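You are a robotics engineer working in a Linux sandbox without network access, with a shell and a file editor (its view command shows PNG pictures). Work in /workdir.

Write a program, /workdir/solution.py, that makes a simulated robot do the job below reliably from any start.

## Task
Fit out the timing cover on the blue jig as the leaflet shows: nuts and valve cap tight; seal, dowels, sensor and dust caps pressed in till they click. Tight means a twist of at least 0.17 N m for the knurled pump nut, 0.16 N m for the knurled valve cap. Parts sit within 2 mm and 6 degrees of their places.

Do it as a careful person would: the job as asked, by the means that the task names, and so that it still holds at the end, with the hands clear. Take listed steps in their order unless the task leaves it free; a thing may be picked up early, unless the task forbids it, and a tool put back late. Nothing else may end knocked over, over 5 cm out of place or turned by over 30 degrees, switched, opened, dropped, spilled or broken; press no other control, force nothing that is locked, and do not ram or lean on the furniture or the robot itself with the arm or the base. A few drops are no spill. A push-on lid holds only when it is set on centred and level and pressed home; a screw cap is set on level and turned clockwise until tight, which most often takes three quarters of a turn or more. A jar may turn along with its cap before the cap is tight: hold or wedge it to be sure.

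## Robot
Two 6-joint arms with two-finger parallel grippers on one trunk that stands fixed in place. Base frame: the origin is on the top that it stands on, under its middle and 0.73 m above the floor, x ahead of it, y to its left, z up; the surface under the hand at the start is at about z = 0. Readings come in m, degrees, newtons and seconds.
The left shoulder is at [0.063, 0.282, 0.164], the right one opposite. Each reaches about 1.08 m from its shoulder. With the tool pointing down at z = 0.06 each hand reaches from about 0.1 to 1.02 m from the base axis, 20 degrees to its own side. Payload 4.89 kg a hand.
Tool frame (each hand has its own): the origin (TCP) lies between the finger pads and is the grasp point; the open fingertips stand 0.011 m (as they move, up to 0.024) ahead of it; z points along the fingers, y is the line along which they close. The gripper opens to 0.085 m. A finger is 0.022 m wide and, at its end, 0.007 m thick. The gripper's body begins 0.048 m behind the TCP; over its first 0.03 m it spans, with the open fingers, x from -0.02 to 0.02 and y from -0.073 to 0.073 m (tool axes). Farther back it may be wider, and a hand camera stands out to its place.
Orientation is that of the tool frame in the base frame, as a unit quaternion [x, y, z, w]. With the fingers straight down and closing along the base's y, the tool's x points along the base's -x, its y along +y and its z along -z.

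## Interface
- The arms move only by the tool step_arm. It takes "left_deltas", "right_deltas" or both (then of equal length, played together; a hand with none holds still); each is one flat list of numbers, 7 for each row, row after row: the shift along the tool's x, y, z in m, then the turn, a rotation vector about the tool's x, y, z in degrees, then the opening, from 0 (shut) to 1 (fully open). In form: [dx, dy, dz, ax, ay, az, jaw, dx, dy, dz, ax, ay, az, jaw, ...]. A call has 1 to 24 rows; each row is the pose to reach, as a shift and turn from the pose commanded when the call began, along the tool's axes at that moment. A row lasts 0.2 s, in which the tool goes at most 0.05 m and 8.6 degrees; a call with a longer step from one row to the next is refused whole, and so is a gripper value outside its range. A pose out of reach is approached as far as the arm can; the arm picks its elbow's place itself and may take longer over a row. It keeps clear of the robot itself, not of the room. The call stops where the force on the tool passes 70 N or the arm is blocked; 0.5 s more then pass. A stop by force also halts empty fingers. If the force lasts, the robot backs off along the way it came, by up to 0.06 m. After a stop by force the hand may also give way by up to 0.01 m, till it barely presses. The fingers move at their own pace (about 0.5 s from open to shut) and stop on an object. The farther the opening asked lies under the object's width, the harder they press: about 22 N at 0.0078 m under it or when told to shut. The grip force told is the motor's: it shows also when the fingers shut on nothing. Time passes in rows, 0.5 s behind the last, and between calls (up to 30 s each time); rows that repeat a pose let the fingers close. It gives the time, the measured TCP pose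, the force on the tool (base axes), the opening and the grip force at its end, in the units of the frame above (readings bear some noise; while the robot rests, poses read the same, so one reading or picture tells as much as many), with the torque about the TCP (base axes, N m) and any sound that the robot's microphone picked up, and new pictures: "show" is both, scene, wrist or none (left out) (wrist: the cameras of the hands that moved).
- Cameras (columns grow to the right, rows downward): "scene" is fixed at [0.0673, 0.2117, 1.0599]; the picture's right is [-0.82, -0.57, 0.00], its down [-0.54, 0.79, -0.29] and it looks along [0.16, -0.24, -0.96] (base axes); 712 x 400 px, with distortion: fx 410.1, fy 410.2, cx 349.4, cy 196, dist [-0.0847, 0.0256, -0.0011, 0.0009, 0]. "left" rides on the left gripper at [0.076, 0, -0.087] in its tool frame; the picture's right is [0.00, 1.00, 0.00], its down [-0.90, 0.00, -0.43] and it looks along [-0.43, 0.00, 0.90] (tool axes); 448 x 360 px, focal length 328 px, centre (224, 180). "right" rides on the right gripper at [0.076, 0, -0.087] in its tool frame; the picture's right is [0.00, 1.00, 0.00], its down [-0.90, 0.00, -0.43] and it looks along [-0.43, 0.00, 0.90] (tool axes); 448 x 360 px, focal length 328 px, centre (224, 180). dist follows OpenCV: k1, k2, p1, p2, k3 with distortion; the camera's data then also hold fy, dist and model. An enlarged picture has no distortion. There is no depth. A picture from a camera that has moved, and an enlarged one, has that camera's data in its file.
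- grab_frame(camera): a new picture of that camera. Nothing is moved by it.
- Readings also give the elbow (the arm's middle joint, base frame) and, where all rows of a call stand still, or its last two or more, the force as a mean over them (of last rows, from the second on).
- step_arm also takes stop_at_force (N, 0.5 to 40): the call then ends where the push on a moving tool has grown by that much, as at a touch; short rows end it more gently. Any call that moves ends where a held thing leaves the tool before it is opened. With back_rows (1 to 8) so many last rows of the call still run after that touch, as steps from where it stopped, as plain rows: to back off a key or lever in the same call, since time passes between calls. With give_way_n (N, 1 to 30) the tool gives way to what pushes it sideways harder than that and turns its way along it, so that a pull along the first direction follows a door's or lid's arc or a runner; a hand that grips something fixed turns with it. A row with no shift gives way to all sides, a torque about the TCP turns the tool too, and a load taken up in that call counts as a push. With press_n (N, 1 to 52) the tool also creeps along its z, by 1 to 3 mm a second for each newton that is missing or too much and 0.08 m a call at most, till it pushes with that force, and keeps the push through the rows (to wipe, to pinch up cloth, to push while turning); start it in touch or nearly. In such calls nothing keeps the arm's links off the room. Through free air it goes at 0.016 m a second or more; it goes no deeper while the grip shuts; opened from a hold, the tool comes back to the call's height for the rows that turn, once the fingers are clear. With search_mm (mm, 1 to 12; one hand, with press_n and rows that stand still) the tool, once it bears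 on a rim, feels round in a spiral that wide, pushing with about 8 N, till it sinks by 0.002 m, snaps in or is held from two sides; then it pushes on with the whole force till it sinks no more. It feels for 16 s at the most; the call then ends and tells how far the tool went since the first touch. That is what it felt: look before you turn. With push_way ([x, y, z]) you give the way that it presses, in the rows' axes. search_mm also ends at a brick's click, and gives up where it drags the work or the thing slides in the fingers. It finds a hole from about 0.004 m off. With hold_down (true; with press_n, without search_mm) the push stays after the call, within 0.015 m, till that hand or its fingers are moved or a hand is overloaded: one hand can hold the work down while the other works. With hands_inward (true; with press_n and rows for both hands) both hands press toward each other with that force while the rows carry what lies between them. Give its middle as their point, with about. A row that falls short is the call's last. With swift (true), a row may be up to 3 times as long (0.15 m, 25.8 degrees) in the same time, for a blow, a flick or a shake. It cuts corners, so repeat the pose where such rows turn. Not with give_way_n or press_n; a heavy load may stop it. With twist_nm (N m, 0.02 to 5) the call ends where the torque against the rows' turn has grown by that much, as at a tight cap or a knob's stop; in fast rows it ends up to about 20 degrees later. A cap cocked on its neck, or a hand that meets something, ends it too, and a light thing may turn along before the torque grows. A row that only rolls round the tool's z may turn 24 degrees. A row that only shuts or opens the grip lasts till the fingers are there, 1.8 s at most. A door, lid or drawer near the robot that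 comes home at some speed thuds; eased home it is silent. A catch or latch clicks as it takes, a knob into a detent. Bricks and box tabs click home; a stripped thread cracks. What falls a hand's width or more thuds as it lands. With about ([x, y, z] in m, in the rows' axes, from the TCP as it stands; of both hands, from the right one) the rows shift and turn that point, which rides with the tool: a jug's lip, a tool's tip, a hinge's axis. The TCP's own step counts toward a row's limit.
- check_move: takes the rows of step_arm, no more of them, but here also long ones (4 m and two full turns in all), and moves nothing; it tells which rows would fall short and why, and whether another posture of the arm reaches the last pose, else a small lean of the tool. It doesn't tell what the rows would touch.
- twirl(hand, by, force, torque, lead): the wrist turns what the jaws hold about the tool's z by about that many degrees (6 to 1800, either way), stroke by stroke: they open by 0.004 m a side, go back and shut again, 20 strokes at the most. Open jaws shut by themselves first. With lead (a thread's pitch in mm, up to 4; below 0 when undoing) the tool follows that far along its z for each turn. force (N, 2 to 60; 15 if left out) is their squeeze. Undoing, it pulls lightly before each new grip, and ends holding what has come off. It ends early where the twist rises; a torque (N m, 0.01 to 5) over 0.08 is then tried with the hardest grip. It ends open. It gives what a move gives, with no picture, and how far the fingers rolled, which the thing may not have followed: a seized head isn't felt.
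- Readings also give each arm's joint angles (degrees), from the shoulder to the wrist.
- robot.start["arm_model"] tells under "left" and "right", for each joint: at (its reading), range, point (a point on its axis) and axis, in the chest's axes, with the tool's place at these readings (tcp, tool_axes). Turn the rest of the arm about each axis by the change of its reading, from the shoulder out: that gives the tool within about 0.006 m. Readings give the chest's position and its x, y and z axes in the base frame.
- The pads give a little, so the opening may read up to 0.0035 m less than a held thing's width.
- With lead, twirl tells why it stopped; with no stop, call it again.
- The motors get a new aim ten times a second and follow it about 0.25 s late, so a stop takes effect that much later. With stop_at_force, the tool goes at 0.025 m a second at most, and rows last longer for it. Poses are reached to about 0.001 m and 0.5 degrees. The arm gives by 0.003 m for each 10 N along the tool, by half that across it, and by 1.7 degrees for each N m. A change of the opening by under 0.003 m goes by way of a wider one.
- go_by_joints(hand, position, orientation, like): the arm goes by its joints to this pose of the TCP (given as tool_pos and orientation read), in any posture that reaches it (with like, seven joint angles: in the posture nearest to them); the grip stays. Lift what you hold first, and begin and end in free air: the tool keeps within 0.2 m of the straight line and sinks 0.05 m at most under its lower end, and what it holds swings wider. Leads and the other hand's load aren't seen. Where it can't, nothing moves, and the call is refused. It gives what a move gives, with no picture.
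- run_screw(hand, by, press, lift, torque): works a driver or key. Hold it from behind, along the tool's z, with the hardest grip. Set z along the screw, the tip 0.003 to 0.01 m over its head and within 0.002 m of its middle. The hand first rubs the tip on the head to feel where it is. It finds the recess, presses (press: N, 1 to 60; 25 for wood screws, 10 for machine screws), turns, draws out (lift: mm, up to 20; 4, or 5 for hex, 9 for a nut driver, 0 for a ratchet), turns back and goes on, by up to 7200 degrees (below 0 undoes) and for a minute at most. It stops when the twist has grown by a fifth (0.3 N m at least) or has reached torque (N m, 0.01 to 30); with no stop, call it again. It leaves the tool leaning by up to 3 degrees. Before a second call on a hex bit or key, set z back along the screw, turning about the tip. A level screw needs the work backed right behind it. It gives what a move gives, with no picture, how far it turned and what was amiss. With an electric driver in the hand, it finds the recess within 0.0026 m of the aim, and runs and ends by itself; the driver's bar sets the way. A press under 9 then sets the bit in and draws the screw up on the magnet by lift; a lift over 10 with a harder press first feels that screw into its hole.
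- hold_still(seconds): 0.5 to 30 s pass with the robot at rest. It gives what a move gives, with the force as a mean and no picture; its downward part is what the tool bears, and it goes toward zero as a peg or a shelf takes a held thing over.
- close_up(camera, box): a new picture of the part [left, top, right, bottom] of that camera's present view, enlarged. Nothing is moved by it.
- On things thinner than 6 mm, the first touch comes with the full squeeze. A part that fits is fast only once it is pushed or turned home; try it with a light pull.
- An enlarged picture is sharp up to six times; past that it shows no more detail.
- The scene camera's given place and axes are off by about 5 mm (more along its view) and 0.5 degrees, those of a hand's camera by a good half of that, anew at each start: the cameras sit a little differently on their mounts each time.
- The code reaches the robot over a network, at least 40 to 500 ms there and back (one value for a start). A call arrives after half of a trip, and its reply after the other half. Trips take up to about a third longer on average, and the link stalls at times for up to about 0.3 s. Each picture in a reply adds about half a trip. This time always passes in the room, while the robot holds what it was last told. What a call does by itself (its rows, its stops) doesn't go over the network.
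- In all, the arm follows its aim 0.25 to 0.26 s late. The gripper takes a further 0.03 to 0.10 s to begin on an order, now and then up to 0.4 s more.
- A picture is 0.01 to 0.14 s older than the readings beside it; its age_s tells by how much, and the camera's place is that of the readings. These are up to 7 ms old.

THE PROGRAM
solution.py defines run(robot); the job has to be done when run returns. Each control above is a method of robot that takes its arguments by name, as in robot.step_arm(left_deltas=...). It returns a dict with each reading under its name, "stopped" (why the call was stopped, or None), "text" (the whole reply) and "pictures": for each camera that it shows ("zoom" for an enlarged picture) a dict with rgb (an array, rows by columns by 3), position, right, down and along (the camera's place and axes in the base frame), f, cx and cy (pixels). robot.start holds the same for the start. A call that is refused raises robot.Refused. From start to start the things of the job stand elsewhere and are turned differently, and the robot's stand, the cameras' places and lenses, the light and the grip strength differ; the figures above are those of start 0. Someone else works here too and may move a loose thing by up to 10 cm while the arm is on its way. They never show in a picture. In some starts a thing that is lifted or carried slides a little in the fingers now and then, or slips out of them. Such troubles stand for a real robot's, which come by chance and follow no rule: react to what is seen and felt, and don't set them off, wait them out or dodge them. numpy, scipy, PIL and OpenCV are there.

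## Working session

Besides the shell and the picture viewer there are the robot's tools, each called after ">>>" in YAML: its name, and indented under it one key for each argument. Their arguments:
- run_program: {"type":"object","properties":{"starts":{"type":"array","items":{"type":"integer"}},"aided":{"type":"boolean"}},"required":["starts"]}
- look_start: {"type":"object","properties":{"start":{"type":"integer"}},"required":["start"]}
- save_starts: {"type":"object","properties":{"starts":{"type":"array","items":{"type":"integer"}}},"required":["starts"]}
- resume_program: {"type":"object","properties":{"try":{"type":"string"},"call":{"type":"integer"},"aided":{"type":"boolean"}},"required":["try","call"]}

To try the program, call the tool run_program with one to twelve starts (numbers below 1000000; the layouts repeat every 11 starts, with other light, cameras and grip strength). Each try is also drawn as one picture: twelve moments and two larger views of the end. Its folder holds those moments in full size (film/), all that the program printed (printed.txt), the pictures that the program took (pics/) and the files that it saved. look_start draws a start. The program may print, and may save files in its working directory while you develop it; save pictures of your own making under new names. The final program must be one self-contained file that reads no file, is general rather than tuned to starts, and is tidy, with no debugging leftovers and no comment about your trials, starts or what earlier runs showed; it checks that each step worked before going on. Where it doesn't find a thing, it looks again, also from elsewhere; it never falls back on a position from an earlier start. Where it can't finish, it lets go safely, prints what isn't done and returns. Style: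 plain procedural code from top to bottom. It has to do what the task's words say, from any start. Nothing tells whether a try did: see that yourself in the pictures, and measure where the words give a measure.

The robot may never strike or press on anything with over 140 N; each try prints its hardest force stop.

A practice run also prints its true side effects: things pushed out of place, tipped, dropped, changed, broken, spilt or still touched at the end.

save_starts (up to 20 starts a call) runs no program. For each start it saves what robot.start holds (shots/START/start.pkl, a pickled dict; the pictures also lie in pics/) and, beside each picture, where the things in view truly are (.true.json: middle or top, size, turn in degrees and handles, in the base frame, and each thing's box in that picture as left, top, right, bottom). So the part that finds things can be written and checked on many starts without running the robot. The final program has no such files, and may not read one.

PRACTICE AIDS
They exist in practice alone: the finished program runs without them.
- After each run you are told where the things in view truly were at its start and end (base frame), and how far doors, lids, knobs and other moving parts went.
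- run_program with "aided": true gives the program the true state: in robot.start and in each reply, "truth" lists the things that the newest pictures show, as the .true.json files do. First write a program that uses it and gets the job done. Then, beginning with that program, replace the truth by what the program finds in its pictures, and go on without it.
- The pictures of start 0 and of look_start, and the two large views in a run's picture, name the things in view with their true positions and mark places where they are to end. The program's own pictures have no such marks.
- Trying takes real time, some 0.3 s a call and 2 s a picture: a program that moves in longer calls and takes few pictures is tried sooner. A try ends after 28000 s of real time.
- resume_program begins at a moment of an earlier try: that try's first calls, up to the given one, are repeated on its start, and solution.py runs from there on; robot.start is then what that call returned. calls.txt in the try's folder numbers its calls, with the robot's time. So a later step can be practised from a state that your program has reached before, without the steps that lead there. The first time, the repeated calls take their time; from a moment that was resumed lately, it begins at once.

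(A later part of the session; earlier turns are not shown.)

>>> run_program:
  starts: [302,303,304,305,307,308,309,310]
  aided: true

```text
start 302: the program ran to its end; ended at 1008 s after 576 calls; force stops 0; side effects: none; picture: runs/018_start302/film.png
truly, at the start (base frame, m): pump liner middle [0.47, -0.29, 0.021], turned 96.0 degrees; pump rotor middle [0.331, -0.53, 0.028], turned 180.0 degrees; pump flange middle [0.184, -0.515, 0.02], turned -174.0 degrees; chain guide middle [0.186, 0.009, 0.019], turned -104.0 degrees; valve piston middle [0.371, -0.413, 0.036], turned 83.0 degrees; valve spring middle [0.298, -0.466, 0.029], turned -26.0 degrees; crank seal middle [0.388, 0.33, 0.015], turned 4.0 degrees; crank sensor middle [0.161, -0.071, 0.022], turned 46.0 degrees; knurled valve cap middle [0.487, -0.174, 0.025], turned -174.0 degrees; blued dowel middle [0.556, 0.14, 0.013], turned -163.0 degrees; blued dowel middle [0.154, 0.078, 0.013], turned -153.0 degrees; dust cap middle [0.298, 0.313, 0.011], turned -111.0 degrees; knurled pump nut middle [0.266, -0.548, 0.013], turned -59.0 degrees; knurled pump nut middle [0.497, -0.505, 0.013], turned 43.0 degrees; nylon finger pad middle [0.398, -0.69, 0.026], turned 90.0 degrees; centring ring middle [0.323, -0.685, 0.021], turned 90.0 degrees
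truly, at the end (base frame, m): chain guide middle [0.349, -0.029, 0.05], turned -90.0 degrees; crank seal middle [0.388, 0.33, 0.015], turned 4.0 degrees; crank sensor middle [0.161, -0.071, 0.022], turned 46.0 degrees; knurled valve cap middle [0.487, -0.174, 0.025], turned -174.0 degrees; blued dowel middle [0.558, 0.143, 0.013], turned -153.0 degrees; blued dowel middle [0.448, -0.129, 0.053], turned -141.0 degrees; dust cap middle [0.298, 0.313, 0.011], turned -111.0 degrees; red air coupling middle [0.253, -0.77, 0.022], turned 90.0 degrees; part sensor middle [0.253, -0.725, 0.019], turned 90.0 degrees; blue air coupling middle [0.253, -0.68, 0.022], turned 90.0 degrees; centring ring middle [0.323, -0.685, 0.021], turned 90.0 degrees; nylon finger pad middle [0.398, -0.76, 0.026], turned 90.0 degrees; parts board middle [0.338, -0.725, 0.008], turned -90.0 degrees; nylon finger pad middle [0.398, -0.69, 0.026], turned 90.0 degrees; gripper body middle [0.228, -0.98, 0.032], turned -90.0 degrees
The chain guide slipped out of the fingers.
The pump rotor slipped out of the fingers.
The valve piston slipped out of the fingers.
The valve spring slipped out of the fingers.
The dowel slipped out of the fingers.
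missed []

start 303: the program ran to its end; ended at 1626 s after 867 calls; force stops 0; side effects: none; picture: runs/018_start303/film.png
truly, at the start (base frame, m): pump liner middle [0.198, -0.251, 0.02], turned -142.0 degrees; pump rotor middle [0.315, -0.31, 0.037], turned 126.0 degrees; pump flange middle [0.435, -0.244, 0.024], turned -4.0 degrees; chain guide middle [0.272, 0.441, 0.007], turned -38.0 degrees; valve piston middle [0.331, -0.22, 0.021], turned -143.0 degrees; valve spring middle [0.155, -0.171, 0.014], turned 95.0 degrees; crank seal middle [0.25, 0.161, 0.027], turned -163.0 degrees; crank sensor middle [0.055, 0.293, 0.022], turned 155.0 degrees; knurled valve cap middle [0.229, -0.144, 0.025], turned 91.0 degrees; blued dowel middle [0.529, 0.272, 0.013], turned 7.0 degrees; blued dowel middle [0.519, 0.236, 0.013], turned -87.0 degrees; dust cap middle [0.521, 0.337, 0.011], turned -149.0 degrees; knurled pump nut middle [0.313, -0.419, 0.013], turned -37.0 degrees; knurled pump nut middle [0.386, -0.442, 0.013], turned -63.0 degrees; leaflet middle [0.637, -0.01, 0.133], turned -90.0 degrees; parts board middle [0.338, 0.3, 0.008], turned -90.0 degrees
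truly, at the end (base frame, m): pump rotor middle [0.349, -0.135, 0.047], turned 110.0 degrees; pump flange middle [0.358, -0.13, 0.052], turned -89.0 degrees; valve piston middle [0.219, -0.023, 0.039], turned -169.0 degrees; valve spring middle [0.219, -0.023, 0.044], turned 107.0 degrees; crank sensor middle [0.055, 0.293, 0.022], turned 155.0 degrees; knurled valve cap middle [0.229, -0.144, 0.025], turned 91.0 degrees; blued dowel middle [0.54, -0.151, 0.013], turned -1.0 degrees; blued dowel middle [0.501, 0.237, 0.013], turned -65.0 degrees; dust cap middle [0.055, 0.102, 0.011], turned 49.0 degrees; dust cap middle [0.521, 0.337, 0.011], turned -149.0 degrees; knurled pump nut middle [0.313, -0.419, 0.013], turned -37.0 degrees; knurled pump nut middle [0.386, -0.442, 0.013], turned -63.0 degrees; red air coupling middle [0.253, -0.67, 0.022], turned 90.0 degrees; gripper body middle [0.228, -0.88, 0.032], turned -90.0 degrees; nylon finger pad middle [0.398, -0.66, 0.026], turned 90.0 degrees; parts board middle [0.338, -0.625, 0.008], turned -90.0 degrees
The chain guide slipped out of the fingers.
FAILED chain guide
The pump rotor slipped out of the fingers.
The valve piston slipped out of the fingers.
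The valve spring slipped out of the fingers.
The dowel slipped out of the fingers.
The dowel slipped out of the fingers.
FAILED dowel
missed []

start 304: the program ran to its end; ended at 1320 s after 818 calls; force stops 0; side effects: none; picture: runs/018_start304/film.png
truly, at the start (base frame, m): pump liner middle [0.494, -0.131, 0.021], turned -179.0 degrees; pump rotor middle [0.462, -0.22, 0.034], turned -123.0 degrees; pump flange middle [0.313, -0.332, 0.024], turned 89.0 degrees; chain guide middle [0.476, 0.121, 0.021], turned 162.0 degrees; valve piston middle [0.36, -0.052, 0.033], turned 41.0 degrees; valve spring middle [0.496, -0.403, 0.014], turned 57.0 degrees; crank seal middle [0.281, 0.384, 0.015], turned 102.0 degrees; crank sensor middle [0.167, 0.251, 0.022], turned -47.0 degrees; knurled valve cap middle [0.177, -0.264, 0.018], turned -15.0 degrees; blued dowel middle [0.36, 0.345, 0.013], turned 10.0 degrees; blued dowel middle [0.486, 0.334, 0.013], turned -164.0 degrees; dust cap middle [0.16, 0.048, 0.011], turned -59.0 degrees; dust cap middle [0.127, -0.081, 0.011], turned -34.0 degrees; knurled pump nut middle [0.226, -0.479, 0.013], turned -92.0 degrees; knurled pump nut middle [0.41, -0.398, 0.028], turned -62.0 degrees; leaflet middle [0.637, -0.06, 0.133], turned -90.0 degrees
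truly, at the end (base frame, m): pump rotor middle [0.349, -0.185, 0.047], turned -50.0 degrees; pump flange middle [0.358, -0.18, 0.052], turned -90.0 degrees; chain guide middle [0.526, 0.137, 0.018], turned 3.0 degrees; valve piston middle [0.219, -0.073, 0.039], turned 12.0 degrees; valve spring middle [0.676, -0.696, 0.008], turned 119.0 degrees; crank seal middle [0.281, 0.384, 0.015], turned 102.0 degrees; crank sensor middle [0.457, -0.021, 0.063], turned -170.0 degrees; knurled valve cap middle [0.177, -0.264, 0.018], turned -15.0 degrees; blued dowel middle [0.36, 0.345, 0.013], turned 10.0 degrees; blued dowel middle [0.486, 0.334, 0.013], turned -164.0 degrees; dust cap middle [0.16, 0.048, 0.011], turned -59.0 degrees; dust cap middle [0.127, -0.081, 0.011], turned -34.0 degrees; knurled pump nut middle [0.41, -0.398, 0.028], turned -62.0 degrees; red air coupling middle [0.253, -0.72, 0.022], turned 90.0 degrees; part sensor middle [0.253, -0.675, 0.019], turned 90.0 degrees; nylon finger pad middle [0.398, -0.71, 0.026], turned 90.0 degrees
The chain guide slipped out of the fingers.
FAILED chain guide
The pump rotor slipped out of the fingers.
The valve piston slipped out of the fingers.
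The valve spring slipped out of the fingers.
FAILED valve spring
The crank sensor slipped out of the fingers.
missed []

start 305: the program ran to its end; ended at 1338 s after 636 calls; force stops 0; side effects: none; picture: runs/018_start305/film.png
truly, at the start (base frame, m): pump liner middle [0.409, -0.44, 0.009], turned 43.0 degrees; pump rotor middle [0.448, -0.188, 0.034], turned -113.0 degrees; pump flange middle [0.288, -0.269, 0.024], turned -35.0 degrees; chain guide middle [0.157, 0.308, 0.015], turned -97.0 degrees; valve piston middle [0.496, -0.115, 0.033], turned -38.0 degrees; valve spring middle [0.515, -0.356, 0.014], turned -91.0 degrees; crank seal middle [0.412, 0.259, 0.03], turned 165.0 degrees; crank sensor middle [0.196, 0.472, 0.022], turned -34.0 degrees; knurled valve cap middle [0.161, -0.264, 0.013], turned -152.0 degrees; blued dowel middle [0.506, 0.271, 0.013], turned 51.0 degrees; blued dowel middle [0.28, 0.209, 0.013], turned -27.0 degrees; dust cap middle [0.249, 0.426, 0.011], turned -150.0 degrees; dust cap middle [0.151, 0.102, 0.011], turned 119.0 degrees; knurled pump nut middle [0.311, -0.434, 0.013], turned 46.0 degrees; knurled pump nut middle [0.213, -0.168, 0.025], turned -3.0 degrees; leaflet middle [0.637, -0.01, 0.133], turned -90.0 degrees
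truly, at the end (base frame, m): pump rotor middle [0.349, -0.135, 0.047], turned 150.0 degrees; pump flange middle [0.357, -0.13, 0.052], turned -90.0 degrees; chain guide middle [0.349, 0.071, 0.05], turned -90.0 degrees; valve piston middle [0.219, -0.023, 0.039], turned -116.0 degrees; valve spring middle [0.219, -0.023, 0.044], turned -43.0 degrees; crank seal middle [0.412, 0.259, 0.03], turned 165.0 degrees; knurled valve cap middle [0.161, -0.264, 0.013], turned -152.0 degrees; blued dowel middle [0.529, 0.244, 0.006], turned 37.0 degrees; blued dowel middle [0.448, -0.029, 0.053], turned -37.0 degrees; dust cap middle [0.151, 0.102, 0.011], turned 119.0 degrees; knurled pump nut middle [0.213, -0.168, 0.025], turned -3.0 degrees; red air coupling middle [0.253, -0.67, 0.022], turned 90.0 degrees; gripper body middle [0.228, -0.88, 0.032], turned -90.0 degrees; part sensor middle [0.253, -0.625, 0.019], turned 90.0 degrees; nylon finger pad middle [0.398, -0.66, 0.026], turned 90.0 degrees; parts board middle [0.338, -0.625, 0.008], turned -90.0 degrees
The chain guide slipped out of the fingers.
The pump rotor slipped out of the fingers.
The valve piston slipped out of the fingers.
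The valve spring slipped out of the fingers.
The dowel slipped out of the fingers.
missed []

start 307: the program ran to its end; ended at 1053 s after 567 calls; force stops 0; side effects: none; picture: runs/018_start307/film.png
truly, at the start (base frame, m): pump liner middle [0.516, -0.48, 0.009], turned -170.0 degrees; pump rotor middle [0.501, -0.381, 0.022], turned -91.0 degrees; pump flange middle [0.327, -0.36, 0.024], turned -15.0 degrees; chain guide middle [0.154, 0.101, 0.007], turned -80.0 degrees; valve piston middle [0.492, -0.157, 0.033], turned 124.0 degrees; valve spring middle [0.262, -0.531, 0.014], turned -95.0 degrees; crank seal middle [0.284, 0.309, 0.024], turned 154.0 degrees; knurled valve cap middle [0.172, -0.177, 0.02], turned 19.0 degrees; blued dowel middle [0.517, 0.258, 0.013], turned 104.0 degrees; blued dowel middle [0.482, 0.333, 0.013], turned -131.0 degrees; dust cap middle [0.353, 0.103, 0.011], turned 172.0 degrees; dust cap middle [0.542, 0.143, 0.011], turned -117.0 degrees; knurled pump nut middle [0.248, -0.455, 0.028], turned 64.0 degrees; knurled pump nut middle [0.154, -0.279, 0.013], turned -180.0 degrees; leaflet middle [0.637, -0.11, 0.133], turned -90.0 degrees; parts board middle [0.338, 0.2, 0.008], turned -90.0 degrees
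truly, at the end (base frame, m): pump flange middle [0.357, -0.23, 0.052], turned -89.0 degrees; chain guide middle [0.349, -0.03, 0.05], turned -90.0 degrees; valve spring middle [0.262, -0.531, 0.014], turned -95.0 degrees; crank seal middle [0.284, 0.309, 0.024], turned 154.0 degrees; crank sensor middle [0.457, -0.071, 0.063], turned 153.0 degrees; blued dowel middle [0.517, 0.258, 0.013], turned 104.0 degrees; dust cap middle [0.401, -0.169, 0.053], turned 155.0 degrees; dust cap middle [0.511, 0.171, 0.011], turned -157.0 degrees; knurled pump nut middle [0.248, -0.455, 0.028], turned 64.0 degrees; red air coupling middle [0.253, -0.77, 0.022], turned 90.0 degrees; part sensor middle [0.253, -0.725, 0.019], turned 90.0 degrees; blue air coupling middle [0.253, -0.68, 0.022], turned 90.0 degrees; centring ring middle [0.323, -0.685, 0.021], turned 90.0 degrees; nylon finger pad middle [0.398, -0.76, 0.026], turned 90.0 degrees; parts board middle [0.338, -0.725, 0.008], turned -90.0 degrees; nylon finger pad middle [0.398, -0.69, 0.026], turned 90.0 degrees
The chain guide slipped out of the fingers.
The pump rotor slipped out of the fingers.
The valve piston slipped out of the fingers.
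The crank sensor slipped out of the fingers.
The dust cap slipped out of the fingers.
missed []

start 308: the program ran to its end; ended at 1145 s after 675 calls; force stops 0; side effects: none; picture: runs/018_start308/film.png
truly, at the start (base frame, m): pump liner middle [0.235, -0.294, 0.021], turned 52.0 degrees; pump flange middle [0.144, -0.171, 0.016], turned 105.0 degrees; chain guide middle [0.434, 0.159, 0.022], turned -77.0 degrees; crank seal middle [0.401, 0.274, 0.03], turned 96.0 degrees; knurled valve cap middle [0.313, -0.398, 0.028], turned -18.0 degrees; dust cap middle [0.082, 0.113, 0.011], turned -138.0 degrees; dust cap middle [0.143, 0.126, 0.011], turned 112.0 degrees; knurled pump nut middle [0.495, -0.401, 0.013], turned 103.0 degrees; knurled pump nut middle [0.452, -0.256, 0.025], turned 64.0 degrees; nylon finger pad middle [0.398, -0.69, 0.026], turned 90.0 degrees; centring ring middle [0.323, -0.685, 0.021], turned 90.0 degrees; nylon finger pad middle [0.398, -0.76, 0.026], turned 90.0 degrees; parts board middle [0.338, -0.725, 0.008], turned -90.0 degrees; red air coupling middle [0.253, -0.77, 0.022], turned 90.0 degrees; parts board middle [0.338, -0.42, 0.008], turned -90.0 degrees; parts board middle [0.338, 0.2, 0.008], turned -90.0 degrees
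truly, at the end (base frame, m): pump flange middle [0.357, -0.23, 0.052], turned -89.0 degrees; chain guide middle [0.349, -0.029, 0.05], turned -90.0 degrees; valve spring middle [0.22, -0.123, 0.044], turned 47.0 degrees; crank seal middle [0.401, 0.274, 0.03], turned 96.0 degrees; crank sensor middle [0.206, 0.338, 0.022], turned -134.0 degrees; knurled valve cap middle [0.313, -0.398, 0.028], turned -19.0 degrees; blued dowel middle [0.448, -0.129, 0.053], turned 60.0 degrees; blued dowel middle [0.123, 0.023, 0.006], turned -145.0 degrees; dust cap middle [0.082, 0.113, 0.011], turned -138.0 degrees; dust cap middle [0.143, 0.126, 0.011], turned 112.0 degrees; knurled pump nut middle [0.495, -0.401, 0.013], turned 103.0 degrees; knurled pump nut middle [0.452, -0.256, 0.025], turned 64.0 degrees; red air coupling middle [0.253, -0.77, 0.022], turned 90.0 degrees; part sensor middle [0.253, -0.725, 0.019], turned 90.0 degrees; blue air coupling middle [0.253, -0.68, 0.022], turned 90.0 degrees; centring ring middle [0.323, -0.685, 0.021], turned 90.0 degrees
The chain guide slipped out of the fingers.
The pump rotor slipped out of the fingers.
The valve piston slipped out of the fingers.
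The valve spring slipped out of the fingers.
The dowel slipped out of the fingers.
missed []

start 309: the program ran to its end; ended at 2102 s after 1334 calls; force stops 0; side effects: none; picture: runs/018_start309/film.png
truly, at the start (base frame, m): pump liner middle [0.466, 0.287, 0.018], turned 171.0 degrees; pump rotor middle [0.335, 0.118, 0.037], turned -24.0 degrees; pump flange middle [0.357, 0.246, 0.024], turned -23.0 degrees; chain guide middle [0.195, 0.613, 0.019], turned -31.0 degrees; valve piston middle [0.176, 0.164, 0.021], turned 120.0 degrees; crank seal middle [0.441, 0.877, 0.03], turned 154.0 degrees; crank sensor middle [0.346, 0.967, 0.022], turned 13.0 degrees; knurled valve cap middle [0.516, 0.136, 0.013], turned -157.0 degrees; blued dowel middle [0.066, 0.675, 0.013], turned 27.0 degrees; blued dowel middle [0.081, 0.619, 0.013], turned -45.0 degrees; dust cap middle [0.564, 0.816, 0.011], turned 82.0 degrees; dust cap middle [0.109, 0.83, 0.011], turned 175.0 degrees; knurled pump nut middle [0.146, 0.243, 0.013], turned 14.0 degrees; knurled pump nut middle [0.408, 0.052, 0.013], turned 102.0 degrees; nylon finger pad middle [0.398, -0.09, 0.026], turned 90.0 degrees; centring ring middle [0.323, -0.085, 0.021], turned 90.0 degrees
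truly, at the end (base frame, m): pump rotor middle [0.322, -0.024, 0.022], turned -142.0 degrees; pump flange middle [0.357, 0.371, 0.052], turned -90.0 degrees; chain guide middle [0.349, 0.571, 0.05], turned -90.0 degrees; valve piston middle [0.123, 0.222, 0.008], turned -87.0 degrees; valve spring middle [0.218, 0.077, 0.008], turned 91.0 degrees; crank seal middle [0.441, 0.877, 0.03], turned 154.0 degrees; crank sensor middle [0.346, 0.967, 0.022], turned 13.0 degrees; knurled valve cap middle [0.516, 0.136, 0.013], turned -157.0 degrees; blued dowel middle [0.066, 0.675, 0.013], turned 28.0 degrees; blued dowel middle [0.081, 0.619, 0.013], turned -45.0 degrees; dust cap middle [0.564, 0.816, 0.011], turned 82.0 degrees; dust cap middle [0.109, 0.83, 0.011], turned 175.0 degrees; knurled pump nut middle [0.147, 0.243, 0.013], turned 14.0 degrees; knurled pump nut middle [0.408, 0.052, 0.013], turned 102.0 degrees; blue air coupling middle [0.253, -0.08, 0.022], turned 90.0 degrees; nylon finger pad middle [0.398, -0.09, 0.026], turned 90.0 degrees
The chain guide slipped out of the fingers.
The pump rotor slipped out of the fingers.
FAILED pump rotor
The valve piston slipped out of the fingers.
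FAILED valve piston
The valve spring slipped out of the fingers.
~^^^^^^^^^^^^^^^^^^^^^^^
  File "solution.py", line 1424, in sweep
    views.append(take_view(job, hand))
                 ~~~~~~~~~^^^^^^^^^^^
  File "solution.py", line 1317, in take_view
    picture = call(job, "grab_frame", camera=hand)["pictures"][hand]
              ~~~~^^^^^^^^^^^^^^^^^^^^^^^^^^^^^^^^
  File "solution.py", line 498, in call
    reply = noted(job, getattr(job["robot"], control)(**arguments))
                       ~~~~~~~~~~~~~~~~~~~~~~~~~~~~~~^^^^^^^^^^^^^
  File "solution.py", line 2164, in g
    if _T[0]>globals().get('_LIMIT',3200): raise RuntimeError('time limit')
                                           ^^^^^^^^^^^^^^^^^^^^^^^^^^^^^^^^
RuntimeError: time limit

start 310: the program ran to its end; ended at 1411 s after 892 calls; force stops 0; side effects: none; picture: runs/018_start310/film.png
truly, at the start (base frame, m): pump liner middle [0.483, -0.34, 0.022], turned -23.0 degrees; pump rotor middle [0.222, -0.238, 0.034], turned 103.0 degrees; pump flange middle [0.442, -0.56, 0.009], turned -5.0 degrees; chain guide middle [0.281, 0.335, 0.007], turned -139.0 degrees; valve piston middle [0.22, 0.009, 0.033], turned 45.0 degrees; valve spring middle [0.142, -0.152, 0.014], turned -16.0 degrees; crank seal middle [0.431, 0.086, 0.029], turned -124.0 degrees; knurled valve cap middle [0.172, -0.472, 0.013], turned -164.0 degrees; blued dowel middle [0.448, 0.34, 0.013], turned -88.0 degrees; blued dowel middle [0.513, 0.25, 0.013], turned -77.0 degrees; dust cap middle [0.106, 0.078, 0.011], turned 47.0 degrees; dust cap middle [0.124, -0.035, 0.011], turned -99.0 degrees; knurled pump nut middle [0.312, -0.433, 0.028], turned 178.0 degrees; knurled pump nut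 middle [0.368, -0.418, 0.028], turned -68.0 degrees; leaflet middle [0.637, -0.11, 0.133], turned -90.0 degrees; parts board middle [0.338, 0.2, 0.008], turned -90.0 degrees
truly, at the end (base frame, m): pump rotor middle [-0.04, -0.22, 0.02], turned -26.0 degrees; pump flange middle [0.358, -0.229, 0.052], turned -90.0 degrees; chain guide middle [0.349, -0.03, 0.05], turned -90.0 degrees; valve piston middle [0.219, -0.123, 0.039], turned 46.0 degrees; valve spring middle [0.142, -0.152, 0.014], turned -16.0 degrees; crank seal middle [0.431, 0.086, 0.029], turned -124.0 degrees; crank sensor middle [0.134, 0.341, 0.011], turned 11.0 degrees; blued dowel middle [0.411, 0.356, 0.006], turned -106.0 degrees; blued dowel middle [0.448, -0.129, 0.053], turned -117.0 degrees; dust cap middle [0.106, 0.078, 0.011], turned 47.0 degrees; dust cap middle [0.124, -0.035, 0.011], turned -99.0 degrees; knurled pump nut middle [0.312, -0.433, 0.028], turned 178.0 degrees; knurled pump nut middle [0.368, -0.418, 0.028], turned -68.0 degrees; red air coupling middle [0.253, -0.77, 0.022], turned 90.0 degrees; part sensor middle [0.253, -0.725, 0.019], turned 90.0 degrees; blue air coupling middle [0.253, -0.68, 0.022], turned 90.0 degrees
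The chain guide slipped out of the fingers.
The pump rotor slipped out of the fingers.
FAILED pump rotor
The valve piston slipped out of the fingers.
The dowel slipped out of the fingers.
The crank sensor slipped out of the fingers.
FAILED crank sensor
missed []
```

```bash
cd /workdir; ls; cat build.sh; wc -l src/*; cat dev/an.sh; ls runs | tail -20
```

```text
build.sh
dev
pics
runs
shots
solution.py
src
start0
#!/bin/sh
# build.sh [dev [extra.py]] : joins src into solution.py
cd /workdir
if [ "$1" = dev ]; then cat src/[0-9]*.py dev/trace.py $2 > solution.py; else cat src/[0-9]*.py | grep -v '^ *_say(' > solution.py; fi
python -c "import ast;ast.parse(open('solution.py').read())" && wc -l solution.py
   381 src/10_head.py
   300 src/20_motion.py
   605 src/30_vision.py
   248 src/40_looking.py
   203 src/50_planning.py
   282 src/55_handling.py
    99 src/60_job.py
  2118 total
#!/bin/sh
# an.sh RUN.. : anomalies only, one line per step
for r in "$@"; do echo "== $r"; python /workdir/dev/an.py $r; done
016_start118
016_start120
017_start200
017_start201
017_start202
017_start203
017_start204
017_start205
017_start206
017_start207
017_start208
017_start210
018_start302
018_start303
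018_start304
018_start305
018_start307
018_start308
018_start309
018_start310
```

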